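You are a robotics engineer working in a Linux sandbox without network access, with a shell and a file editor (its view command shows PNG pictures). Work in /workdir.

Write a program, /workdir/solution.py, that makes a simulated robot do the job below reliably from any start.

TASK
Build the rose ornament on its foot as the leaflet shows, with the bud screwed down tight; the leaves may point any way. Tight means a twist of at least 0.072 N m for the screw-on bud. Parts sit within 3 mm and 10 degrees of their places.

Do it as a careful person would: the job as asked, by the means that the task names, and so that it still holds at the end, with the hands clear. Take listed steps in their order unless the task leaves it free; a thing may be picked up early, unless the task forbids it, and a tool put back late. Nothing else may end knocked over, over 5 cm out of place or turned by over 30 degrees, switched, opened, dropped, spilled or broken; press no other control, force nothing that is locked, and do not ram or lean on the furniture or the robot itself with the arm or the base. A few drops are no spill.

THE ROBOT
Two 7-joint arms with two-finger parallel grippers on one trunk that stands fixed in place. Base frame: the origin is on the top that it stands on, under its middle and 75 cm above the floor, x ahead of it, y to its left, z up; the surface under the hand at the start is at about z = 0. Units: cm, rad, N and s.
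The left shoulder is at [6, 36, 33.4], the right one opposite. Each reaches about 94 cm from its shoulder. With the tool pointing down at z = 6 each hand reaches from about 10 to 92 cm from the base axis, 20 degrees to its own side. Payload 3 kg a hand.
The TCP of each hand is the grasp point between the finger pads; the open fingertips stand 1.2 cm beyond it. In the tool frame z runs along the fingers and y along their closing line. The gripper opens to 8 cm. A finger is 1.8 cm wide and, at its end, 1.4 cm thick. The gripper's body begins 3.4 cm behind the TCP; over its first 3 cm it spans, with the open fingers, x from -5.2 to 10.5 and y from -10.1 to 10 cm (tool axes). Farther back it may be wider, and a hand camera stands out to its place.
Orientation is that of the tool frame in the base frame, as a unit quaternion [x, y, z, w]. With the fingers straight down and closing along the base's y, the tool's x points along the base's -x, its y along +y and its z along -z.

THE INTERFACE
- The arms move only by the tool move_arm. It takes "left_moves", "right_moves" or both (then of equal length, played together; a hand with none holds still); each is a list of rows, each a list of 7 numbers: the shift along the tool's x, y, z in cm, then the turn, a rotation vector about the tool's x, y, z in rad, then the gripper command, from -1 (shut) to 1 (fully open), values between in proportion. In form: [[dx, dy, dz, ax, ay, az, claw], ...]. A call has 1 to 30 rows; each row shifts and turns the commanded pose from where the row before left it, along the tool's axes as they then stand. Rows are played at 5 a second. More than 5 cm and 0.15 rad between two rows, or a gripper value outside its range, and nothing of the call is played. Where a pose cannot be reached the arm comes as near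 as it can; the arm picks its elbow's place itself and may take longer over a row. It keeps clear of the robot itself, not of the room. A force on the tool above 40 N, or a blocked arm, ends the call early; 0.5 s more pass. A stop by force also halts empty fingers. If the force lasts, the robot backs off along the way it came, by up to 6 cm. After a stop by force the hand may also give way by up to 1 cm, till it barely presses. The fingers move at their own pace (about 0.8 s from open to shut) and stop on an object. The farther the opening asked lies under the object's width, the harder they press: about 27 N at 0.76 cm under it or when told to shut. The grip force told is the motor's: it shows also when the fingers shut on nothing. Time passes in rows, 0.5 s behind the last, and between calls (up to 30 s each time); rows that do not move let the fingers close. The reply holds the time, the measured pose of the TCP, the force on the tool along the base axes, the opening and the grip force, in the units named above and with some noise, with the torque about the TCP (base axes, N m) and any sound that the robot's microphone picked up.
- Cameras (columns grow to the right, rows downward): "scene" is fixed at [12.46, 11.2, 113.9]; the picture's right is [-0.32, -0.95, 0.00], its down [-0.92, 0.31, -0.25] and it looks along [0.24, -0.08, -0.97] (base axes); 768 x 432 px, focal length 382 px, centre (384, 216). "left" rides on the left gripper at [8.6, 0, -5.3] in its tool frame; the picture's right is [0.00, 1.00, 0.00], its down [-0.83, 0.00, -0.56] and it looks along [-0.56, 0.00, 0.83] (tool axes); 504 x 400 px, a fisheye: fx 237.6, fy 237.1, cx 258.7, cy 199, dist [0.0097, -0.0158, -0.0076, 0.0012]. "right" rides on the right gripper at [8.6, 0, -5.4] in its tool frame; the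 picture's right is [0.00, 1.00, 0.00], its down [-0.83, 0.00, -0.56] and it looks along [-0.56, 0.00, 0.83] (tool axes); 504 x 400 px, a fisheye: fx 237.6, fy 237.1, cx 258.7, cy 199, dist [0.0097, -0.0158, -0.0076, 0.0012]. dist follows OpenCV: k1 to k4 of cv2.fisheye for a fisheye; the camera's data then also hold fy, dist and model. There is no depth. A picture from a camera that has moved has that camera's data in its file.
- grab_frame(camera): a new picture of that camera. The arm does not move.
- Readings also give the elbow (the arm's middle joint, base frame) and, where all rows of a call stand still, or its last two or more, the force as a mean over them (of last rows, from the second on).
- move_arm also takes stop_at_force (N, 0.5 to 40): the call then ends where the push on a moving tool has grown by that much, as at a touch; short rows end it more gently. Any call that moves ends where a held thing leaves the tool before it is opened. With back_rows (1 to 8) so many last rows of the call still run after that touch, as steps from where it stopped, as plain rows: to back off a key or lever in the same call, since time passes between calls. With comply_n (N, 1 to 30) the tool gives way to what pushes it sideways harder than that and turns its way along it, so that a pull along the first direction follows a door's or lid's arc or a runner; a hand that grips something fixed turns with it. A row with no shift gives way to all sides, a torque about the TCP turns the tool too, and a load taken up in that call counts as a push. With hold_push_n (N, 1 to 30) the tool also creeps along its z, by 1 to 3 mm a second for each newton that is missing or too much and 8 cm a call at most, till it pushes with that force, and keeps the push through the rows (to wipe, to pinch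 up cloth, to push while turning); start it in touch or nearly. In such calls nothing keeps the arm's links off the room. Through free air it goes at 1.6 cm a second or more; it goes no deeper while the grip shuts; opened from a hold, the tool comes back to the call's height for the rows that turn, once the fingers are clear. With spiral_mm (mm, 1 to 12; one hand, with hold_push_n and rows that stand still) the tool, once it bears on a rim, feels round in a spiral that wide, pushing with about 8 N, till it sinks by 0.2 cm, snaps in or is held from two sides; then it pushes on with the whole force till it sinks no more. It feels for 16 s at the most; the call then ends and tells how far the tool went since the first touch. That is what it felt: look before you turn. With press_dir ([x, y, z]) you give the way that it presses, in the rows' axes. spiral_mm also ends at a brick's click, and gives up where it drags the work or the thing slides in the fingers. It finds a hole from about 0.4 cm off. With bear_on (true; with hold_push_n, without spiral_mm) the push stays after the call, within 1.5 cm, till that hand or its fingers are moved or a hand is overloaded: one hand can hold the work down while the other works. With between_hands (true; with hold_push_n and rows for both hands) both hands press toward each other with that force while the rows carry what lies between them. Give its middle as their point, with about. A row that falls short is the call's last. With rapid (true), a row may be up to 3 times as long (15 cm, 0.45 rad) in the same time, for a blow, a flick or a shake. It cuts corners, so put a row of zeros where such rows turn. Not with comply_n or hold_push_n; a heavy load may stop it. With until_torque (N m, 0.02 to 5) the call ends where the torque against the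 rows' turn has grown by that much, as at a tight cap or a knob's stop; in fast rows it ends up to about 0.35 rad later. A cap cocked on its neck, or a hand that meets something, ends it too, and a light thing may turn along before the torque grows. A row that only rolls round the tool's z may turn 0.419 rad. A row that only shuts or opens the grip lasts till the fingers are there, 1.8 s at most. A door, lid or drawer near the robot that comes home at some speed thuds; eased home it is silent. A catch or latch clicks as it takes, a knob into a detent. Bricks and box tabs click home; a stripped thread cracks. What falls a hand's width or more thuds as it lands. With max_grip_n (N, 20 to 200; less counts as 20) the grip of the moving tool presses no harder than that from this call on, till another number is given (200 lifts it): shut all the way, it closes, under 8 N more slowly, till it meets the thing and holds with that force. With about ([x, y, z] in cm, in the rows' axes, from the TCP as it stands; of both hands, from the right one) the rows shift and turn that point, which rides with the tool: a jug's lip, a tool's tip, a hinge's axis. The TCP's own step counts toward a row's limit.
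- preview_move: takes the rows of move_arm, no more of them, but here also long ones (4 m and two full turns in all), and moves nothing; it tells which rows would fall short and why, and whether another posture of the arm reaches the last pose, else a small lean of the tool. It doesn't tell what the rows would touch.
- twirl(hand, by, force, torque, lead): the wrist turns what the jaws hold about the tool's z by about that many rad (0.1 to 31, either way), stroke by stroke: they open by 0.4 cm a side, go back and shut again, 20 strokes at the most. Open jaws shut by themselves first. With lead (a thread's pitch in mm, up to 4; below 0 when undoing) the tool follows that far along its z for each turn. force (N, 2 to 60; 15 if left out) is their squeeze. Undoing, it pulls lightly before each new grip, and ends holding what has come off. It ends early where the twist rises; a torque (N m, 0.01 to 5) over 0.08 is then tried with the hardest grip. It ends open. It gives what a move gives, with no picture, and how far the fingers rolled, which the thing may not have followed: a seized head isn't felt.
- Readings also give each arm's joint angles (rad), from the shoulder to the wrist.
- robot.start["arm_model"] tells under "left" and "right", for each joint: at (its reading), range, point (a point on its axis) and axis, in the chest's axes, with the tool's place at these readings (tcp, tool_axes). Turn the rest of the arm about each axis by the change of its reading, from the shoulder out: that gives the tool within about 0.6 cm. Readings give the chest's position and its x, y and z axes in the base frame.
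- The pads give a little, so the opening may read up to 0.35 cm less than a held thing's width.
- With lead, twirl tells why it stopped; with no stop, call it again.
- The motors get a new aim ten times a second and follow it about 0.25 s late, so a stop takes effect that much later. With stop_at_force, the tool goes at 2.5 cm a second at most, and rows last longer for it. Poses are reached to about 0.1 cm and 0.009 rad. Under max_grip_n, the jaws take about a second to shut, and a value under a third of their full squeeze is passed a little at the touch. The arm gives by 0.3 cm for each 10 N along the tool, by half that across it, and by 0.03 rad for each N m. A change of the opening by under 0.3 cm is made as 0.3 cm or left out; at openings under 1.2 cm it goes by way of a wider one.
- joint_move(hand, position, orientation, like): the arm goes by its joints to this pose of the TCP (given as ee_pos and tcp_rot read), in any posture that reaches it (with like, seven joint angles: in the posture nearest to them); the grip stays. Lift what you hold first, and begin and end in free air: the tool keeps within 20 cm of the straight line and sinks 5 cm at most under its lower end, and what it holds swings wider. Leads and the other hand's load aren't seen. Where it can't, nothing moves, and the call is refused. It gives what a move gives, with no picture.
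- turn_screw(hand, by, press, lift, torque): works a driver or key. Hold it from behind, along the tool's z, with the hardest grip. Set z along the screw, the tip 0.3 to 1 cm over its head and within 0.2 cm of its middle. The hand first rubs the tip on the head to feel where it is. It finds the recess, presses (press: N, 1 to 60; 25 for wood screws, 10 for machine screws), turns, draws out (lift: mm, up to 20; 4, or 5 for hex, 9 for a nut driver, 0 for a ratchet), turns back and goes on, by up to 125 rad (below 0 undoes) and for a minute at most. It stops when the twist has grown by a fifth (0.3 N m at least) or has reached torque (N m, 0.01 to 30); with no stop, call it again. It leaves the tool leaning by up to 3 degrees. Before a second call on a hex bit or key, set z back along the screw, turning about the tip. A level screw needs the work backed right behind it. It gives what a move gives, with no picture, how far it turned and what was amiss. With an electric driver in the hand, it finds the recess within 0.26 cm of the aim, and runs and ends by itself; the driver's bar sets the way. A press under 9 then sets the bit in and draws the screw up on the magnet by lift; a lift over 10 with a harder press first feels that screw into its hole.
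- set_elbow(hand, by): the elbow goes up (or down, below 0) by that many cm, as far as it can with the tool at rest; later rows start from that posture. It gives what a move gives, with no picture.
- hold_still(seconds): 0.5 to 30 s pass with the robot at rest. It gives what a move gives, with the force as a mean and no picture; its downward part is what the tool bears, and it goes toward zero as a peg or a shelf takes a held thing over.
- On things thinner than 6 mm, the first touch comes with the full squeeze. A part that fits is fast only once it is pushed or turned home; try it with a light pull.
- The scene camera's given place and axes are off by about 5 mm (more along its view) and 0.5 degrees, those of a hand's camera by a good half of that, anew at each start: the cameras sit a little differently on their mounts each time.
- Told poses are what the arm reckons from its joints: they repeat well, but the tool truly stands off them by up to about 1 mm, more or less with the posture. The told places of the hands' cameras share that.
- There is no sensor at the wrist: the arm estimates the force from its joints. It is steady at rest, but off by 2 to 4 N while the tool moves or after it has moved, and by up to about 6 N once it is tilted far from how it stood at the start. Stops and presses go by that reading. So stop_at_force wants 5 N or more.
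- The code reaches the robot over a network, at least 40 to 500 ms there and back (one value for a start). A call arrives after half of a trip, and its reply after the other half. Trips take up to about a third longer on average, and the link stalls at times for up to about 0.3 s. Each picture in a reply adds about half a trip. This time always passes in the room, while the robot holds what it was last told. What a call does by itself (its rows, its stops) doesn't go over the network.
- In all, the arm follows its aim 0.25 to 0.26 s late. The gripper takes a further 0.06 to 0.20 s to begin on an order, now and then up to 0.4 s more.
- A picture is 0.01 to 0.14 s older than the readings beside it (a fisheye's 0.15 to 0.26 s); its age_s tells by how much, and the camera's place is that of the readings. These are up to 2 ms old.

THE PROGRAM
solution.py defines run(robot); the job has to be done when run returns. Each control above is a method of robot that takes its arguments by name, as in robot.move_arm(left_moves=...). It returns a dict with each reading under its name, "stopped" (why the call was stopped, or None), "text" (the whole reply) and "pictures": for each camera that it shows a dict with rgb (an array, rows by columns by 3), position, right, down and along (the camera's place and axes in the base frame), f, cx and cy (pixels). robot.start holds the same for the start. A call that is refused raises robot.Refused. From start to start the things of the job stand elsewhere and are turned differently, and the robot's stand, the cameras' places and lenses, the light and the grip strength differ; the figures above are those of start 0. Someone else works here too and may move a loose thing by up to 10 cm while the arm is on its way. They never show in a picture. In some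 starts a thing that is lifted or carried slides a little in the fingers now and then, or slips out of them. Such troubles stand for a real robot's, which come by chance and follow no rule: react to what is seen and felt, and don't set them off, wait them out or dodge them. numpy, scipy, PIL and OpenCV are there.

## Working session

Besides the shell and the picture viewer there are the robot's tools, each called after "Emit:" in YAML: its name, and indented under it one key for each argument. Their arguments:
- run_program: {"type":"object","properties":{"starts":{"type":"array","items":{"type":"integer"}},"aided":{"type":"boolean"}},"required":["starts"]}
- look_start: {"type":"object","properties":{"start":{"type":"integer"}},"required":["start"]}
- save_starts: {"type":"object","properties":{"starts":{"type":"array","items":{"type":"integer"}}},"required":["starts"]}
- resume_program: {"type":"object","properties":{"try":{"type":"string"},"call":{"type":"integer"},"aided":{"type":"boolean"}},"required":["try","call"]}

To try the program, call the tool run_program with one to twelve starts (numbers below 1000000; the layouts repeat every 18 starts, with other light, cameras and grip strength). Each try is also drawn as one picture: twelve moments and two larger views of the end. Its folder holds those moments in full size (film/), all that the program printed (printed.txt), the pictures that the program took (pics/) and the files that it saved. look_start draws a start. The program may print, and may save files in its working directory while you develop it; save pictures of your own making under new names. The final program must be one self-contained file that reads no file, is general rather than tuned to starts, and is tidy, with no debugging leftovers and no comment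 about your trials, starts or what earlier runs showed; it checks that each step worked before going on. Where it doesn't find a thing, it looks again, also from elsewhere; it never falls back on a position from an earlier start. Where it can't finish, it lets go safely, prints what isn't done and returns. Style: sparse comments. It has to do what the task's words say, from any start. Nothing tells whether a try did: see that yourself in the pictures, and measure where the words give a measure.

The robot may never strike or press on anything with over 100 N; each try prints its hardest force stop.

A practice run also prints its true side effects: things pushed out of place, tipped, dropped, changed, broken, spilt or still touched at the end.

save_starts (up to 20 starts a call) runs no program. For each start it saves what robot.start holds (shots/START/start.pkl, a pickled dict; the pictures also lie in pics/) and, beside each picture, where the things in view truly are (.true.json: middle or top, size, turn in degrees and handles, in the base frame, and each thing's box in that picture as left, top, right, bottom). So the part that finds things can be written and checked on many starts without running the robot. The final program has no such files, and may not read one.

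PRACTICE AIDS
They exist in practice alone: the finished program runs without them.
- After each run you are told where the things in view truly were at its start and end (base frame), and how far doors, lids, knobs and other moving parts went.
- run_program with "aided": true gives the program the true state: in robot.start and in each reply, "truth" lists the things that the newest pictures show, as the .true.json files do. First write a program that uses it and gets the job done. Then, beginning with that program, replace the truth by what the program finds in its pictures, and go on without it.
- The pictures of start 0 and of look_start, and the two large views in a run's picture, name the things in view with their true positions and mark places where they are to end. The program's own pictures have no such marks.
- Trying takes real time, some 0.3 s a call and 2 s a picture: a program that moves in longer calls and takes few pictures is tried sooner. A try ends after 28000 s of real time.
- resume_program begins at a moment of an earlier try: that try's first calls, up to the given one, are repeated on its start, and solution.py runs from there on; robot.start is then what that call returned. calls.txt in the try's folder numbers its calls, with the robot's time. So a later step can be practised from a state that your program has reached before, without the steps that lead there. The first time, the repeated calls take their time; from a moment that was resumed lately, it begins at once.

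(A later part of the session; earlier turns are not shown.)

```bash
cd /workdir && cat src/i_grasp.py src/j_table.py
```

```text
DOWN = np.diag([-1.0, 1, -1])
# The hand behind its fingers, as boxes in the tool's axes: palm, the box on its back, camera, bracket and wrist.
HAND = np.array([[[-2.1, -10.3, -7], [2.1, 10.3, -3.6]], [[-3.1, -10.2, -12], [3.1, 10.2, -6]],
                 [[-5.4, -2, -8.5], [-2, 2, -4.5]], [[7.2, -1.9, -8.4], [11.1, 1.9, -4.8]],
                 [[2, -1, -10], [8, 1, -6.3]], [[-6, -9, -16], [6, 9, -11]], [[-5, -5, -26], [5, 5, -13]]])
ROUNDING = np.array([0.1, 0.1, 0.1, 0.1, 1.1, 2, 0.2, 1, 0.5, 2, 4], np.float32)

# The tool's pose in the part's axes, the opening before, the reading when shut, how much speaks against it,
# and how the part's axes change as it is taken.
Grasp = namedtuple("Grasp", "kind tool opening width cost sweep", defaults=[np.eye(4)])


def hand_gaps(tool, opening, points):
    """The gaps between the hand and those of the points that are near it."""
    low, high = np.concatenate([finger_boxes(opening)[::2], HAND]).transpose(1, 0, 2)[..., None].astype(np.float32)
    local = ((points - tool[:3, 3]) @ tool[:3, :3]).astype(np.float32)
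    local[:, 1] = np.abs(local[:, 1])
    local = local[((local > (-9, -1, -27)) & (local < (14, 13.5, 4))).all(1)].T
    outside = np.maximum(np.maximum(low - local, local - high) + ROUNDING[:, None, None], 0)
    return (np.sqrt((outside ** 2).sum(1)) - ROUNDING[:, None]).min(0)


def hand_gap(tools, opening, points):
    """The least gap between the hand at each of the poses and the points."""
    return np.reshape([hand_gaps(tool, opening, points).min(initial=3) for tool in tools.reshape(-1, 4, 4)], tools.shape[:-2])


def crowding(tools, opening, solids, clutter):
    """What speaks against the hand passing the poses. Clutter is seen too large, so its rim may be entered."""
    room, inside = 3, 0
    for tool in tools:
        room = hand_gaps(tool, opening, solids).min(initial=room)
        if room < 0.2 or (inside := max(inside, np.maximum(0, 0.5 - hand_gaps(tool, opening, clutter)).sum())) > 25:
            return np.inf
    return max(0, 1.5 - room) ** 2 + 0.1 * (3 - room) ** 2 + math.sqrt(inside)


def hand_points(opening):
    boxes = np.concatenate([finger_boxes(opening), HAND])
    return np.concatenate([np.stack(np.meshgrid(*np.linspace(*box, 12).T), -1).reshape(-1, 3) for box in boxes])


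def hand_bottom(tools, opening):
    boxes = np.concatenate([finger_boxes(opening), HAND])
    up = tools[..., None, 2, :3]
    return tools[..., 2, 3] + np.minimum(boxes[:, 0] * up, boxes[:, 1] * up).sum(-1).min(-1)


def round_grasps(ways, turns, opening, width):
    """Grasps across a round body; each way is a height, the tool's tilt from the body's axis, and a cost."""
    return [Grasp((height, tilt), pose(rot(turn * DEG * Z) @ DOWN @ rot(tilt * DEG * Y), height * Z), opening, width, cost)
            for height, tilt, cost in ways for turn in turns]


def petal_pinches(name, lean, phase):
    (radius, height), _ = wall(WALLS[name], 0.88)
    z = np.array([-math.sin(lean * DEG), 0, -math.cos(lean * DEG)])
    grasps = []
    for side, (swing, back, cost) in itertools.product((1, -1), ((0, 0.7, 0), (18, 0.85, 1), (-18, 0.85, 1))):
        tool = pose(frame(z, side * X) @ rot(swing * DEG * Y), (radius, 0, height) - back * z)
        grasps += [Grasp((side, swing), pose(rot((phase + k * FIFTH) * Z)) @ tool, 1.7, 0.45, cost) for k in range(5)]
    return grasps


def blade_pinches():
    """Grasps from the edge on one of the collar's leaves."""
    grasps = []
    for edge, side, turn, swing in itertools.product((1, -1), (1, -1), (0, math.pi), (0, 50)):
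        z = heading(edge * (90 + swing) * DEG)
        tool = pose(frame(z, side * np.array([-0.06, 0, 1])), (4.4, 0, 1.76) - 0.3 * z * [0, 1, 0])
        grasps.append(Grasp((edge, side, swing), pose(rot(turn * Z)) @ tool, 2.2, 0.25, 1 + swing / 50))
    return grasps


def sepal_pairs():
    """Grasps across two neighbouring sepals, whose outer edges run side by side."""
    grasps = []
    for side, tilt, k in itertools.product((1, -1), (0, 22, -22), range(5)):
        tool = pose(frame(-Z, side * Y) @ rot(tilt * DEG * Y), (2.55, 0, 1.12))
        grasps.append(Grasp((side, tilt), pose(rot(k * FIFTH * Z)) @ backed(tool, 0.7 if tilt else 0.4), 6.2, 4.6, abs(tilt) / 60))
    return grasps


def bore_pinches():
    """Grasps from below on a cup too wide for the jaws: a fingertip's corner in its bore, the other finger on its wall."""
    grasps, slope, opening = [], 21 * DEG, 5.6
    for side, k in itertools.product((1, -1), range(5)):
        turn = rot(-slope * Y) @ frame(Z, side * X) @ rot(42 * DEG * Y)
        tool = pose(turn, (0.36, 0, 0.4) - turn @ (-0.9, -side * opening / 2, 1.2))
        grasps.append(Grasp(("bore", side), pose(rot((k + 0.5) * FIFTH * Z)) @ tool, opening, 4.55, 0))
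    return grasps


def sweeps(name, T, count=40000):
    """Rough grasps of a round part at T, askew and off its middle, which the jaws set right. The plainest come first."""
    shape, width, lying = SHAPES[name], GRASPS[name][0].width, abs(T[2, 2]) < 0.7
    middle, axis = middle_of(name, T), T[:3, 2]
    skew, roll, pitch, along, aside = np.random.default_rng(0).uniform(-1, 1, (5, count)) * np.array(
        [[0.6 if lying else math.pi], [0.25 if lying else 0.42], [1.1], [lying * (shape.middle[2] - 0.9)], [1.5]])
    yaw = math.atan2(axis[1], axis[0]) + skew + math.pi * np.arange(count)
    turns = rot(yaw[:, None] * Z) @ DOWN @ rot(roll[:, None] * X) @ rot(pitch[:, None] * Y)
    needed = width + 0.8 + 2 * abs(turns[:, :, 1] @ axis)
    aside = np.clip(aside, -1, 1) * (8 - needed) / 2
    costs = 1 + 0.4 * abs(aside) * (1 + abs(along)) + 0.2 * along ** 2 + 2 * abs(roll) + 1.5 * lying * abs(skew)
    for i in costs.argsort():
        y = turns[i, :, 1]
        by = aside[i] * unit(y * [1, 1, 0])
        tool = pose(turns[i], middle + by + along[i] * axis + (not lying) * (shape.middle[2] - 0.4) * Z)
        swept = pose(frame(axis - (axis @ y) * y, T[:3, 1]), middle + by) @ pose(None, -shape.middle)
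        yield Grasp("sweep", inv(T) @ tool, min(needed[i] + 2 * abs(aside[i]) + 0.4, 8), width, costs[i], inv(T) @ swept)


def touches(count=30000):
    """Poses of the open hand with the lowest corner of one fingertip at the origin. The most upright come first."""
    rng = np.random.default_rng(0)
    yaw, roll, pitch = rng.uniform((0, 0.17, 0.2), (math.pi, 1.1, 0.85), (count, 3)).T * rng.choice((1, -1), (3, count))
    turns = rot(yaw[:, None] * Z) @ DOWN @ rot(roll[:, None] * X) @ rot(pitch[:, None] * Y)
    turns = turns[turns[:, 2, 2].argsort()]
    corners = 1.2 * Z - [0.9, 5.45, 0] * np.sign(turns[:, 2])
    return np.array([pose(turn, -turn @ corner) for turn, corner in zip(turns, corners) if turn[2, 2] < -0.43])


ROUND = range(0, 360, 15)
GRASPS = {
    "long sleeve": round_grasps([(3.1, 0, 0.3), (3.0, 25, 0.2), (3.0, 38, 0.1), (2.9, 50, 0), (2.6, 70, 0), (2.4, 90, 0),
                                 (3.0, -25, 0.4), (2.6, -50, 0.4)], ROUND, 3.8, 2.2)
    + round_grasps([(3.85, 58, 0.8), (3.95, -39, 0.8)], range(0, 360, 6), 3.4, 2.2),
    "leaf collar": round_grasps([(1.5, 0, 0.1), (1.6, 25, 0.1), (2.1, 42, 0.6), (1.6, -25, 0.3)], (0, 180), 4.0, 2.45)
    + round_grasps([(1.6, 0, 0.3), (1.9, 25, 0.5), (2.0, 45, 0.6), (1.9, -25, 0.6)], (-15, 15, 165, 195), 4.0, 2.45)
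    + round_grasps([(1.8, 0, 0.9), (2.1, 25, 1), (2.0, 45, 1), (2.1, -25, 1)], (-28, 28, 152, 208), 3.8, 2.45)
    + round_grasps([(0.2, 180, 0.2), (0.1, 155, 0)], (-15, 0, 15, 165, 180, 195), 4.0, 2.45)
    + blade_pinches(),
    "short sleeve": round_grasps([(2.0, 0, 0.1), (1.9, 25, 0.1), (2.0, 38, 0.1), (1.9, 50, 0.1), (1.5, 70, 0), (1.3, 90, 0),
                                  (1.9, -25, 0.3), (1.5, -50, 0.4)], ROUND, 3.8, 2.2)
    + round_grasps([(2.4, 58, 0.7), (2.4, -33, 0.7)], range(0, 360, 6), 3.4, 2.2),
    "sepal star": sepal_pairs() + round_grasps([(-0.45, 180, 0), (-0.55, 155, 0.5)], ROUND, 4.6, 3.0),
    "large cup": petal_pinches("large cup", 31, 0) + bore_pinches(),
    "medium cup": petal_pinches("medium cup", 22, FIFTH / 2) + round_grasps([(0.8, 180, 0), (0.6, 155, 0.5)], ROUND, 8.0, 7.2),
    "small cup": petal_pinches("small cup", 12, 0) + round_grasps([(1.2, 180, 0), (1.0, 155, 0.3)], ROUND, 7.2, 5.2),
    "bud": round_grasps([(4.6, 0, 0), (4.6, 25, 0), (4.2, 50, 0), (4.2, 60, 0.1), (4.5, 70, 0), (4.6, -25, 0),
                         (4.6, -45, 0.5), (3.2, 90, 0), (3.2, -90, 0), (3.2, -70, 0.2), (2.8, 110, 0.2), (2.4, 130, 0.5),
                         (1.4, 180, 0.5)], ROUND, 5.0, 3.1)
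    + [Grasp("ends", pose(frame(-heading(turn * DEG), side * Z), 3.14 * Z), 7.8, 6.15, 0.8)
       for turn in (0, 25, -25, 50, -50) for side in (1, -1)],
}


def plain_grasps(name):
    """A part's grasps; a sleeve may be taken end for end."""
    flip = pose(rot(math.pi * X), 2 * SHAPES[name].middle)
    return GRASPS[name] + [grasp._replace(tool=flip @ grasp.tool, sweep=flip) for grasp in GRASPS[name] if "sleeve" in name]


# Where the left camera surveys from and what it looks at; the right one mirrors that.
LOOKOUTS = np.array([[[40, 8, 40], [36, 16, 0]], [[28, 14, 42], [32, 24, 0]], [[42, 40, 40], [36, 32, 0]],
                     [[32, 56, 44], [32, 48, 0]]], float)


class Table:
    """What is known of the table, and the ways of looking at it."""

    def __init__(self, rig):
        self.rig = rig
        self.foot, self.built, self.loose, self.refuted = None, {}, {}, []
        self.clutter = lattice((14, 80), (-78, 78), (22, 23), 2).reshape(-1, 3)
        self.uneven, self.surveys, self.surveyed, self.bud_axis = None, 0, set(), np.zeros(3)
        self.refresh()

    def ornament(self):
        if self.foot is None:
            return []
        parts = [(SHAPES[name], self.foot @ offset) for name, offset in self.built.items()]
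        return [(SHAPES["foot"], self.foot), (SHAPES["stem"], self.foot)] + parts

    def bodies(self, without=None):
        return self.ornament() + [(SHAPES[name], ways[0][1]) for name, ways in self.loose.items() if name != without]

    def points(self, without=None):
        return np.concatenate([np.zeros((0, 3))] + [apply(T, shape.cloud) for shape, T in self.bodies(without)])

    def solids(self, without):
        """Points on the other parts, and on the bounds within which the robot lets no hand come."""
        bound = (PEDESTAL - 0.1) * np.array([heading(a) for a in np.arange(-1.6, 1.6, 0.08)]) + np.arange(1, 24)[:, None, None] * Z
        bounds = [bound.reshape(-1, 3) + arm.shoulder * [1, 1, 0] for arm in self.rig.arms.values()]
        return np.concatenate([self.points(without)[::2], *bounds])

    def around(self, name, T):
        """The solids and the clutter near a part."""
        return [points[np.linalg.norm(points - T[:3, 3], axis=1) < 42] for points in (self.solids(name), self.clutter)]

    def refresh(self):
        self.rig.obstacles = cKDTree(np.concatenate([self.clutter, self.points()]))

    def on_axis(self, z):
        return self.foot[:3, 3] * [1, 1, 0] + z * Z

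    def top(self):
        return max(apply(T, shape.points)[:, 2].max() for shape, T in self.ornament())

    def from_stem(self, name, T):
        return (middle_of(name, T) - self.foot[:3, 3]) * [1, 1, 0]

    def free_places(self, without):
        """A few places on the table with room round them, well away from the foot, each after its cost."""
        places = lattice((32, 56), (-44, 45), (0, 1), 2).reshape(-1, 3)
        room = cKDTree(np.concatenate([self.clutter, self.points(without)])[:, :2]).query(places[:, :2])[0]
        plain = cKDTree(self.uneven[:, :2]).query(places[:, :2])[0]
        worth = np.minimum(room, 14) + 2 * np.minimum(plain, 6) - 0.1 * np.abs(places[:, 0] - 42)
        cramped = (room < SHAPES[without].radius + 1.5) | (plain < 3.5)
        worth[cramped | (np.linalg.norm(places - self.on_axis(0), axis=1) < 22)] = 0
        chosen = []
        while worth.max() > 0 and len(chosen) < 3:
            place = places[worth.argmax()]
            chosen.append((0.25 * (26 - worth.max()), place))
            worth[np.linalg.norm(places - place, axis=1) < 12] = 0
        return chosen

    def survey(self):
        """Looks over the whole table with both hands, from a little elsewhere each time."""
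        rig, views = self.rig, []
        wander = 6 * heading(2.4 * self.surveys) * (self.surveys > 0)
        for hand in HANDS:
            rig.use(hand)
            rig.jaws(hand, 8)
            own = []
            for eye, target in (LOOKOUTS + wander) * [1, rig.arms[hand].side, 1]:
                q, found = rig.arms[hand].postures([rig.aim(hand, target, eye, X)])
                if found[0] and rig.clearance(hand, q)[0] > 0 and rig.reach(hand, q[0]):
                    own.append(rig.look(hand))
            if rig.table_tint[hand] is None:
                own.append(rig.view(hand, rig.robot.start))
                rig.calibrate(hand, own)
            views += own
        self.surveys += 1
        survey = Survey(views)
        self.find_foot(survey)
        wanted = [name for name in SEAT if name not in self.built]
        self.loose = survey.find(wanted, self.ornament(), self.refuted)
        self.surveyed = set(self.loose)
        clutter = survey.clutter(self.points()[::3])
        bases = np.array([arm.shoulder[:2] for arm in rig.arms.values()])
        self.clutter = clutter[np.linalg.norm(clutter[:, None, :2] - bases, axis=-1).min(1) > 11]
        self.uneven = survey.uneven()
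        self.refresh()
        self.measure_foot()

    def fit_ornament(self, T, views, reaches, spread=SLIDING, hiding=()):
        riders = [(SHAPES[name], offset) for name, offset in self.built.items() if name != "leaf collar"]
        if "leaf collar" in self.built:
            hiding = [*hiding, (SHAPES["leaf collar"], T @ self.built["leaf collar"])]
        return fit(SHAPES["foot"], T, views, reaches, spread, hiding, [(SHAPES["stem"], np.eye(4))] + riders)

    def find_foot(self, survey):
        starts = [pose(None, T[:3, 3] * [1, 1, 0]) for _, _, T in survey.guesses("foot")]
        if self.foot is not None:
            starts = [self.foot] + [pose(self.foot[:3, :3], T[:3, 3]) for T in starts]
        fits = [self.fit_ornament(T, survey.nearest_views(T[:3, 3]), (5, 3, 2)) for T in starts]
        T, score = max(fits, key=itemgetter(1), default=(None, 0))
        if score < 0.45:
            raise Trouble("the foot is not to be seen")
        self.foot = T

    def measure_foot(self):
        """The stem's place and turn, from three sides."""
        views = []
        for _ in range(3):
            views.append(self.glance(self.on_axis(15.5), (15, 19, 24), (32, 45), apart=views))
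        T, score = self.fit_ornament(self.foot, views, (10, 6, 3, 2))
        if "sepal star" in self.built:
            starts = [T @ pose(rot(yaw * Z)) for yaw in np.arange(-3, 3) * FIFTH / 6]
            T, score = max((self.fit_ornament(U, views, (6, 3, 2), FLAT) for U in starts), key=itemgetter(1))
        else:
            bare = SEAT[next(name for name in SEAT if name not in self.built)] + 1.5
            turn = wrap(stem_yaw(views, T[:3, 3] * [1, 1, 0], max(bare, 7)) - yaw_of(T), FIFTH)
            T, score = self.fit_ornament(T @ pose(rot(turn * Z)), views, (3, 2, 2))
        if score < 0.38:
            raise Trouble("the foot is not where it was seen")
        self.foot = pose(rot(yaw_of(T) * Z), T[:3, 3] * [1, 1, 0])
        self.refresh()

    def foot_shift(self, view, hiding=()):
        """How far the view shows the ornament off its place, or None if it is not about there."""
        T, score = self.fit_ornament(self.foot, [view], (7, 4, 3, 2), hiding=hiding)
        shift = (T[:3, 3] - self.foot[:3, 3]) * [1, 1, 0]
        return shift if score > 0.45 and np.linalg.norm(shift) < 0.8 else None

    def track_foot(self, view, hiding=()):
        shift = self.foot_shift(view, hiding)
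        if shift is None:
            raise Trouble("the foot has been moved")
        self.foot = shifted(self.foot, shift * np.interp(np.linalg.norm(shift), (0.35, 0.55), (0.3, 0.8)))

    def lookout(self, target, distances, elevations, apart, bearing):
        """The best place for a camera: its cost, the hand and the posture."""
        rig = self.rig
        ways = list(itertools.product(distances, elevations, np.arange(0, 360, 20) * DEG, (1, -1)))
        eyes = np.array([target + d * (math.cos(e * DEG) * heading(a) + math.sin(e * DEG) * Z) for d, e, a, _ in ways])
        far, _, side, upright = np.array(ways).T
        cost = 0.12 * (far - far.min()) + 0.5 * (upright < 0)
        cost += 0.15 * np.maximum(0, self.top() + 5 - eyes[:, 2]) * (np.linalg.norm(eyes - self.on_axis(18), axis=1) < 25)
        for view in apart:
            taken = math.atan2(*(view.eye - target)[1::-1])
            cost += 3 * np.maximum(0, 1.5 - np.abs(wrap(side - taken)))
        if bearing is not None:
            cost += 3 * wrap(side - bearing) ** 2
        sight = target + unit(eyes - target)[:, None] * np.arange(7, 15)[:, None]
        cost += 4 * (rig.obstacles.query(sight, distance_upper_bound=3)[0].min(1) < 1.5)
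        options = []
        for hand in HANDS:
            q, found = rig.arms[hand].postures([rig.aim(hand, target, eye, up * Z) for eye, up in zip(eyes, upright)])
            total = np.where(found, cost + rig.effort(hand, q, 1.2) + 0.4 * rig.resting(hand), np.inf)
            options.append((total.min(), hand, q[total.argmin()]))
        return min(options, key=first)

    def glance(self, target, distances, elevations, apart=(), bearing=None):
        """A close view of the target: from another side than the given views, or from near the given bearing."""
        for ways in [(distances, elevations)] * 2 + [((20, 26, 34), (35, 50, 65, 80))] * 3:
            cost, hand, q = self.lookout(target, *ways, apart, bearing)
            if np.isfinite(cost):
                self.rig.use(hand)
                if self.rig.reach(hand, q):
                    return self.rig.look(hand)
        raise Trouble("there is no place to look from")

    def inspect(self, name):
        """A loose part's pose, from two close views. A round one that lies has its x pointing up."""
        for _ in range(2):
            if name not in self.loose:
                self.survey()
        if name not in self.loose:
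            raise Trouble("the %s is not to be seen" % name)
        T = self.loose[name][0][1]
        target, views = middle_of(name, T), []
        self.refuted.append((name, target))
        for end in (1, -1):
            if name == "bud" and abs(T[2, 2]) < 0.7:
                views.append(self.glance(target, (19, 23, 27), (38, 48), bearing=math.atan2(end * T[1, 2], end * T[0, 2])))
            else:
                views.append(self.glance(target, (18, 23), (52, 68), apart=views))
        hiding = self.bodies(without=name)
        fits = [(odd, *best_rest(name, T, views, (10, 6, 3, 2, 2), hiding)) for odd, T in self.loose[name]]
        _, score, T = max(fits, key=lambda entry: entry[1] - entry[0] / 2)
        if score < 0.6:
            del self.loose[name]
            raise Trouble("the %s is not where it was seen" % name)
        self.refuted.pop()
        if name == "bud" and right_way(T, views) + 0.03 * T[:3, 2] @ self.bud_axis < 0:
            T = fit(SHAPES[name], end_for_end(T), views, (5, 3, 2, 2), RESTING, hiding)[0]
        if SHAPES[name].fold == 0 and abs(T[2, 2]) < 0.7:
            T = pose(frame(T[:3, 2], np.cross(T[:3, 2], Z)), T[:3, 3])
        self.loose[name] = [(0, T)]
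        self.refresh()
        return T

    def confirm(self, name, T, view, either_way):
        """A part's pose, from the view of the hand that is about to take it."""
        hiding = self.bodies(without=name)
        U, score = fit(SHAPES[name], T, [view], (8, 5, 3, 2, 2), RESTING, hiding)
        if score < 0.5 or gap(T, U)[0] > 0.7:
            raise Trouble("the %s has been moved" % name)
        if name == "bud":
            self.bud_axis = -U[:3, 2] * (not either_way and right_way(U, [view]) < 0)
            if self.bud_axis.any():
                raise Trouble("the bud lies the other way round")
        return U

    def on_stem(self, name, T):
        """Looks for a part that was let go on the stem at T. It counts as built if it is down, else as loose."""
        shape, offset, views = SHAPES[name], inv(self.foot) @ T, []
        yaws = (0, -20, 20, -45, 45, 90) if name == "leaf collar" else (0,)
        seats = (SEAT[name], STUD) if name == "bud" else (SEAT[name],)
        self.loose[name] = [(0, T)]
        self.refresh()
        for heights in (seats, seats, np.arange(SEAT[name], STEM_TOP + 0.5, 0.7)):
            views.append(self.glance(middle_of(name, T), (20, 24, 28), (30, 42), apart=views))
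            if (shift := self.foot_shift(views[-1], [(shape, T)])) is not None:
                views[-1].T = shifted(views[-1].T, -shift)
            starts = [at_height(self.foot @ offset @ pose(rot(yaw * DEG * Z)), z) for yaw in yaws for z in heights]
            U, score = max((fit(shape, start, views, (8, 5, 3, 2, 2), THREADED, self.ornament()) for start in starts),
                           key=itemgetter(1))
            if score > 0.6 and seats[0] - 0.25 < U[2, 3] < seats[-1] + 0.25:
                self.built[name] = at_height(inv(self.foot) @ U, np.clip(U[2, 3], seats[0], seats[-1]))
                break
        self.loose[name] = [(0, U)]
        if name in self.built or score < 0.6:
            del self.loose[name]
        self.refresh()
        return name in self.built
```

```bash
cd /workdir && head -300 src/k_job.py
```

```text
Pick = namedtuple("Pick", "hand grasp posture lift")
# Where a hand can put back what it holds, and how far it opens to let go.
Hold = namedtuple("Hold", "origin opening")
NEAR, APART, CRAMPED = 3.5, 12, 4
# A bud that lies nearer than this to the stem would be hemmed in by the leaves and petals.
HEMMED = 17.5


class Job:
    """Builds the rose, part by part."""

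    def __init__(self, robot):
        self.rig = Rig(robot)
        self.table = Table(self.rig)
        self.way_out = dict.fromkeys(HANDS, ())
        self.held = dict.fromkeys(HANDS)
        self.failed, self.put = [], {}
        self.early_shifts, self.tight = 0, False

    def go(self, hand, *way, **options):
        rig = self.rig
        if not rig.line(hand, *way, **options) and (rig.reading["stopped"] or not rig.line(hand, way[-1], **options)):
            raise Trouble("the %s hand did not get there: %s" % (hand, rig.reading["stopped"] or "it fell short"))

    def feel(self, hand, goal, step=0.3):
        """Goes gently toward the goal until something is in the way. Returns how much was left to go."""
        left = gap(self.rig.tool(hand), goal)[0]
        for _ in range(4):
            self.rig.line(hand, goal, step=step, stop_at_force=6)
            before, left = left, gap(self.rig.tool(hand), goal)[0]
            if not self.rig.reading["stopped"] or left < 0.15 or before - left < 0.2:
                break
        return left

    def leave(self, hand):
        way, self.way_out[hand] = self.way_out[hand], ()
        if len(way):
            self.go(hand, *way)

    def placings(self, name, G, opening):
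        """For each turn on the stem: the part's pose at height zero, and how far down the hand can take it."""
        table = self.table
        yaws = np.arange(5) * FIFTH if SHAPES[name].fold == 5 else np.arange(0, 360, 20) * DEG
        seats = np.array([table.foot @ pose(rot(yaw * Z)) for yaw in yaws])
        if name in WALLS and opening < 2:
            return seats, np.full(len(seats), SEAT[name] + 0.1)
        heights = np.array([19, 18, 16.8]) if name == "bud" else np.append(np.arange(18, SEAT[name] + 0.3, -0.6), SEAT[name] + 0.1)
        tools = np.array([at_height(seats, z) @ G for z in heights])
        clear = (hand_gap(tools, opening, table.solids(name)) > 0.25) & (hand_bottom(tools, opening) > 2)
        count = np.logical_and.accumulate(clear, 0).sum(0)
        lowest = np.append(np.inf, heights)[count]
        good = lowest <= (heights[-1] if name == "bud" else SHOULDER - 1.2)
        return seats[good], lowest[good]

    def over(self, seats, G):
        """The tool's poses with the part just over the ornament, and a little off from there."""
        above = at_height(seats, self.table.top() + 1.5) @ G
        return above, shifted(backed(above, 4), 2.5 * Z)

    def plan_place(self, hand, name, G, placings):
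        """The easiest of the placings: its cost, the posture to begin in, the part's pose and its lowest height."""
        rig, (seats, lowest) = self.rig, placings
        if not len(seats):
            return np.inf, None, None, None
        above, ready = self.over(seats, G)
        down = at_height(seats, lowest) @ G
        q, found = rig.arms[hand].postures(ready)
        passed, good = rig.follow(hand, q, [above, (above + down) / 2, down])
        cost = rig.effort(hand, q) + rig.arms[hand].strain(passed[:, -1]) + 0.05 * (lowest - SEAT[name])
        cost[~(found & good) | (rig.working_room(hand, passed[:, -1]) < 0.5)] = np.inf
        i = cost.argmin()
        return cost[i], q[i], seats[i], lowest[i]

    def roomy(self, name, T, grasps, around):
        """Those of the grasps of the part at T that the hand has room for, each after its cost."""
        floor, lying = BOARD * (apply(T, SHAPES[name].points)[:, 2].min() > 0.5), abs(T[2, 2]) < 0.7
        for grasp in grasps:
            tool = T @ grasp.tool
            back = max(0, floor + 0.3 - hand_bottom(tool, grasp.opening)) / max(-tool[2, 2], 0.01)
            if tool[2, 2] > -0.45 or back > (0.75 if grasp.width > 1 else 0.3):
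                continue
            tool = backed(tool, back)
            cost = crowding([backed(tool, by) for by in (0, NEAR / 2, NEAR)], grasp.opening, *around)
            if np.isfinite(cost):
                cost += grasp.cost + 0.5 * back + self.mistrust(tool) + abs(tool[2, 1]) * (grasp.width > 1) * lying
                yield cost, grasp._replace(tool=inv(T) @ tool)

    def mistrust(self, tool):
        return sum(2 for failed in self.failed if np.all(np.less(gap(failed, tool), (1.5, 0.3))))

    def lifts(self, T):
        """The ways up from a part, as shifts: straight, higher than the ornament, or away from an arm's base."""
        up, high = (max(2, z - T[2, 3]) * Z for z in (11, self.table.top() + 4))
        if T[2, 3] > 6:
            return [high]
        away = min((T[:3, 3] - arm.shoulder for arm in self.rig.arms.values()), key=np.linalg.norm) * [1, 1, 0]
        asides = [rot(turn * Z) @ unit(away) for turn in (0, 0.9, -0.9) if np.linalg.norm(away) < 28]
        return [up, high] + [up + 9 * aside for aside in asides] + [up + 5 * Z + 4 * aside for aside in asides]

    def reachings(self, T, options, around):
        """Which arm can carry out each option: a cost, a grasp and three poses to pass. The easiest come first."""
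        if not options:
            return []
        rig, picks = self.rig, {}
        near, tools, ends = np.swapaxes([way for _, _, way in options], 0, 1)
        for lift, hand in itertools.product(self.lifts(T), HANDS):
            arm, hover = rig.arms[hand], shifted(near, lift)
            q, found = arm.postures(hover)
            passed, good = rig.follow(hand, q, [(hover + near) / 2, near, tools, ends, shifted(ends, lift)])
            room = np.min([rig.working_room(hand, passed[:, k]) for k in (0, 2, 3)], 0)
            effort = rig.effort(hand, q) + arm.strain(passed[:, 2]) + 0.04 * np.linalg.norm(lift)
            for i in np.flatnonzero(found & good & (room > 0.3) & np.isfinite(effort)):
                (cost, grasp, _), known = options[i], picks.get((hand, i), (np.inf,))
                if cost + effort[i] < known[0]:
                    way = np.array([shifted(P, share * lift) for P in (near[i], ends[i]) for share in (0.3, 0.65, 1)])
                    cost += effort[i] + 0.5 * crowding(way, grasp.opening, *around)
                    picks[hand, i] = min(known, (cost, Pick(hand, grasp, q[i], lift)), key=first)
        return sorted((pick for pick in picks.values() if np.isfinite(pick[0])), key=first)

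    def pickings(self, name, T, grasps, most=None):
        """The ways to take the part at T, as (cost, pick); the easiest come first."""
        around = self.table.around(name, T)
        options = [(cost, grasp, [backed(T @ grasp.tool, NEAR), T @ grasp.tool, shifted(T @ grasp.tool, 1.5 * Z)])
                   for cost, grasp in itertools.islice(self.roomy(name, T, grasps, around), most)]
        return self.reachings(T, options, around)

    def fingertips(self, point, around):
        """Poses of the open hand with a fingertip at the point, each after its cost."""
        tools = shifted(touches(), point)
        for tool in tools[hand_bottom(tools, 8) > BOARD + 0.3]:
            if np.isfinite(cost := crowding([tool], 8, *around)):
                yield cost + self.mistrust(tool), tool

    def plan_drag(self, name, T):
        """A fingertip's place, behind a part that lies or on one that stands; its kind is the shift to where there is room."""
        solids, clutter = around = self.table.around(name, T)
        cloud, middle, lying = apply(T, SHAPES[name].cloud), middle_of(name, T) * [1, 1, 0], abs(T[2, 2]) < 0.7
        others, floor, shifts = cKDTree(np.concatenate(around)[:, :2]), cloud[:, 2].min(), []
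        for far, turn in itertools.product((4.5, 9)[:1 + (floor > 0.5)], range(0, 360, 20)):
            by = far * heading(turn * DEG)
            rooms = others.query((middle + np.linspace(0, 1, 8)[:, None] * by)[:, :2])[0]
            if rooms.min() > 1.5 and rooms[-1] > rooms[0] - 0.5:
                cost = min((cost for cost, _ in self.roomy(name, shifted(T, by), plain_grasps(name), around)), default=6)
                shifts.append((cost - 0.3 * rooms[-1] + 0.1 * far + 2 * lying * abs(unit(by) @ T[:3, 2]), by))
        # A fingertip may come twice as deep into the clutter's rim as a grasp.
        around, options, tips = (solids, clutter[::2]), [], None
        for cost, by in sorted(shifts, key=first)[:6]:
            if lying:
                ahead, aside = ((cloud - middle) @ way for way in (unit(by), np.cross(Z, unit(by))))
                point, spared = middle + (ahead[abs(aside) < 1.2].min() - 0.8) * unit(by) + (max(floor, 0.4) + 0.9) * Z, cloud
            else:
                central = np.linalg.norm(cloud[:, :2] - middle[:2], axis=1) < 1.7
                point, spared = middle + cloud[central, 2].max() * Z, cloud[~central]
            if lying or tips is None:
                tips = list(itertools.islice(self.fingertips(point, (np.concatenate([solids, spared]), around[1])), 150))
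            for room, tool in tips:
                way = np.array([shifted(tool, 3 * Z), tool, shifted(tool, by / 2), shifted(tool, by)])
                if np.isfinite(total := cost + room + crowding(way, 8, *around) + crowding(way[:1], 8, cloud, cloud[:0])):
                    options.append((total, Grasp(by, inv(T) @ tool, 8, 8, 0), way[[0, 1, 3]]))
        picks = self.reachings(T, options, around)
        if not picks:
            raise Trouble("there is no way to get at the %s" % name)
        return picks[0][1]

    def plan_pick(self, name, T):
        """The easiest grasp with which the part can also be put on the stem, after its cost."""
        nominal = {grasp.kind: grasp for grasp in GRASPS[name]}
        placings, costs, best = {}, {}, (np.inf, None)
        picks = self.pickings(name, T, plain_grasps(name))
        for cost, pick in picks:
            if cost >= min(best[0], picks[0][0] + CRAMPED):
                break
            grasp = nominal[pick.grasp.kind]
            if grasp.kind not in placings:
                placings[grasp.kind] = self.placings(name, grasp.tool, grasp.opening)
            key = pick.hand, grasp.kind
            if key not in costs:
                costs[key] = self.plan_place(pick.hand, name, grasp.tool, placings[grasp.kind])[0]
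            if cost + costs[key] < best[0]:
                best = cost + costs[key], pick
        return best

    def plan_shift(self, name, T):
        """A grasp, and the posture and pose in which it lays the part down where it is easy to take."""
        rig, table, shape = self.rig, self.table, SHAPES[name]
        picks = self.pickings(name, T, plain_grasps(name))
        if shape.fold == 0 and (not picks or picks[0][0] > CRAMPED):
            picks += self.pickings(name, T, sweeps(name, T), 80)
        if not picks:
            return ()
        attitudes = [levelled(shape, T, 0)] + [np.eye(4)] * int(name != "bud" and T[2, 2] < 0.7)
        rests, worth = [], []
        for (cost, place), U, yaw in itertools.product(table.free_places(name), attitudes, range(0, 360, 45)):
            rests.append(pose(rot(yaw * DEG * Z), place) @ shifted(U, middle_of(name, U) * [-1, -1, 0]))
            worth.append(cost + self.plan_pick(name, rests[-1])[0])
        # A pose from which the part can't be put on is worth as much as it shortens the way to one from which it can.
        worth = [min(cost + (U is not V) * (5 + 3 * gap(U, V)[1]) for cost, V in zip(worth, rests)) for U in rests]
        points, best = np.concatenate([table.solids(name), table.clutter]), (np.inf,)
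        for cost, pick in sorted(picks, key=first)[:24]:
            if cost + min(worth, default=np.inf) >= best[0]:
                break
            tools, opening = np.array(rests) @ inv(pick.grasp.sweep) @ pick.grasp.tool, pick.grasp.opening
            fall = np.maximum(0, 0.15 - hand_bottom(tools, opening))
            q, found = rig.arms[pick.hand].postures(at_height(tools, 15))
            passed, good = rig.follow(pick.hand, q, [at_height(tools, 9), tools])
            good &= found & (fall < 0.6) & (hand_gap(tools, opening, points) > 1)
            good &= rig.working_room(pick.hand, passed[:, -1]) > 0.3
            total = np.where(good, cost + np.array(worth) + 3 * fall + rig.effort(pick.hand, q), np.inf)
            i = total.argmin()
            best = min(best, (total[i], pick, q[i], shifted(rests[i], fall[i] * Z)), key=first)
        return best[1:]

    def plan_handover(self, name, giver, G):
        """The giving arm's posture and the other hand's pick, for a meeting over a free part of the table."""
        rig, table, taker, rng = self.rig, self.table, other(giver), np.random.default_rng(0)
        points = apply(G, hand_points(rig.opening(giver) + 1.5))
        rooms = [hand_gap(np.array([grasp.tool, backed(grasp.tool, NEAR)]), grasp.opening, points).min() for grasp in GRASPS[name]]
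        grasps = [(grasp.cost + 1 / room, grasp) for room, grasp in zip(rooms, GRASPS[name]) if room > 0.6]
        meetings = np.tile(np.eye(4), (12000, 1, 1))
        meetings[:, :3, :3] = Rotation.from_quat(rng.normal(size=(12000, 4))).as_matrix()
        meetings[:, :3, 3] = rng.uniform((32, -36, 16), (56, 36, 36), (12000, 3))
        free = cKDTree([place[:2] for _, place in table.free_places(name)] + [self.held[giver].origin[:2, 3]])
        risks = 0.05 * meetings[:, 2, 3] + 0.15 * free.query(meetings[:, :2, 3])[0]

        def handy(hand, tools):
            return (tools[:, 2, 2] < 0.3) & (tools[:, 1, 2] * rig.arms[hand].side < 0)

        best = (np.inf,)
        for cost, grasp in sorted(grasps, key=first)[:10]:
            tried = np.flatnonzero(handy(giver, meetings @ G) & handy(taker, meetings @ grasp.tool))
            tried = tried[risks[tried].argsort()[:240]]
            if not len(tried):
                continue
            tools = meetings[tried] @ grasp.tool
            (giving, given), (q, found) = rig.arms[giver].postures(meetings[tried] @ G), rig.arms[taker].postures(backed(tools, APART))
            passed, good = rig.follow(taker, q, [backed(tools, APART / 2), tools])
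            good &= given & found & (rig.clearance(taker, q, giving) > 0) & (rig.working_room(taker, passed[:, -1]) > 1)
            cost += self.plan_place(taker, name, grasp.tool, self.placings(name, grasp.tool, grasp.opening))[0]
            total = np.where(good, cost + risks[tried] + rig.effort(giver, giving) + rig.effort(taker, q), np.inf)
            i = total.argmin()
            best = min(best, (total[i], giving[i], Pick(taker, grasp, q[i], None)), key=first)
        if not np.isfinite(best[0]):
            raise Trouble("the %s can't be passed to the other hand" % name)
        return best[1:]

    def grip(self, name, T, pick, either_way=False):
        """Closes the fingers on the part. Returns the tool's pose in the part's axes."""
        rig, hand, grasp, cloud = self.rig, pick.hand, pick.grasp, SHAPES[name].cloud
        rig.travel(hand, pick.posture)
        rig.jaws(hand, grasp.opening)
        self.way_out[hand] = [rig.tool(hand)]
        if self.feel(hand, backed(T @ grasp.tool, NEAR), 0.5) > 0.5:
            self.failed.append(T @ grasp.tool)
            raise Trouble("something is in the way to the %s" % name)
        T = self.table.confirm(name, T, rig.look(hand), either_way)
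        goal = T @ grasp.tool
        self.failed.append(goal)
        self.way_out[hand] = [backed(goal, NEAR), *self.way_out[hand]]
        self.go(hand, backed(goal, NEAR - 0.5))
        if self.feel(hand, goal) > 0.7:
            raise Trouble("the fingers can't get round the %s" % name)
        self.held[hand] = Hold(rig.tool(hand), grasp.opening)
        if abs(rig.jaws(hand, 0, max_grip_n=20) - grasp.width) > 0.6 or rig.reading["stopped"]:
            raise Trouble("the fingers missed the %s" % name)
        G = inv(T @ grasp.sweep) @ rig.tool(hand)
        rig.load[hand] = apply(inv(G), cloud[::1 + len(cloud) // 60])
        return G

    def take(self, name, T, pick, either_way=False):
        """Grips the part and lifts it. Returns the tool's pose in the part's axes."""
        rig, table, hand = self.rig, self.table, pick.hand
        rig.use(hand)
        G, tool = self.grip(name, T, pick, either_way), rig.tool(hand)
        del table.loose[name]
        table.refresh()
        away = table.from_stem(name, T)
        far = np.linalg.norm(away)
        lifted = shifted(tool, 1.5 * Z + max(0, 7.5 + SHAPES[name].radius - far) * (far > 3) * unit(away))
        self.way_out[hand] = [shifted(lifted, pick.lift)]
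        self.go(hand, shifted(tool, 1.5 * Z), lifted, step=0.5)
        self.go(hand, self.way_out[hand].pop(), step=2)
        self.failed.pop()
        return self.in_hand(hand, name, G, rig.look(hand))

    def hand_over(self, name, giver, G):
        """Passes a part that is held by its underside to the other hand. Returns that hand's pick and how it holds it."""
        rig = self.rig
        q, pick = self.plan_handover(name, giver, G)
        rig.travel(giver, q)
        G = self.in_hand(giver, name, G, rig.look(giver))
        G = self.grip(name, rig.tool(giver) @ inv(G), pick)
        origin = pose(frame(-Z, Y), self.held[giver].origin[:3, 3])
        origin[2, 3] -= apply(origin, rig.load[pick.hand])[:, 2].min()
        self.held[pick.hand] = Hold(origin, pick.grasp.opening)
        self.way_out = {giver: [backed(rig.tool(giver), APART)], pick.hand: ()}
        self.let_go(giver)
        self.leave(giver)
        rig.use(pick.hand)
```

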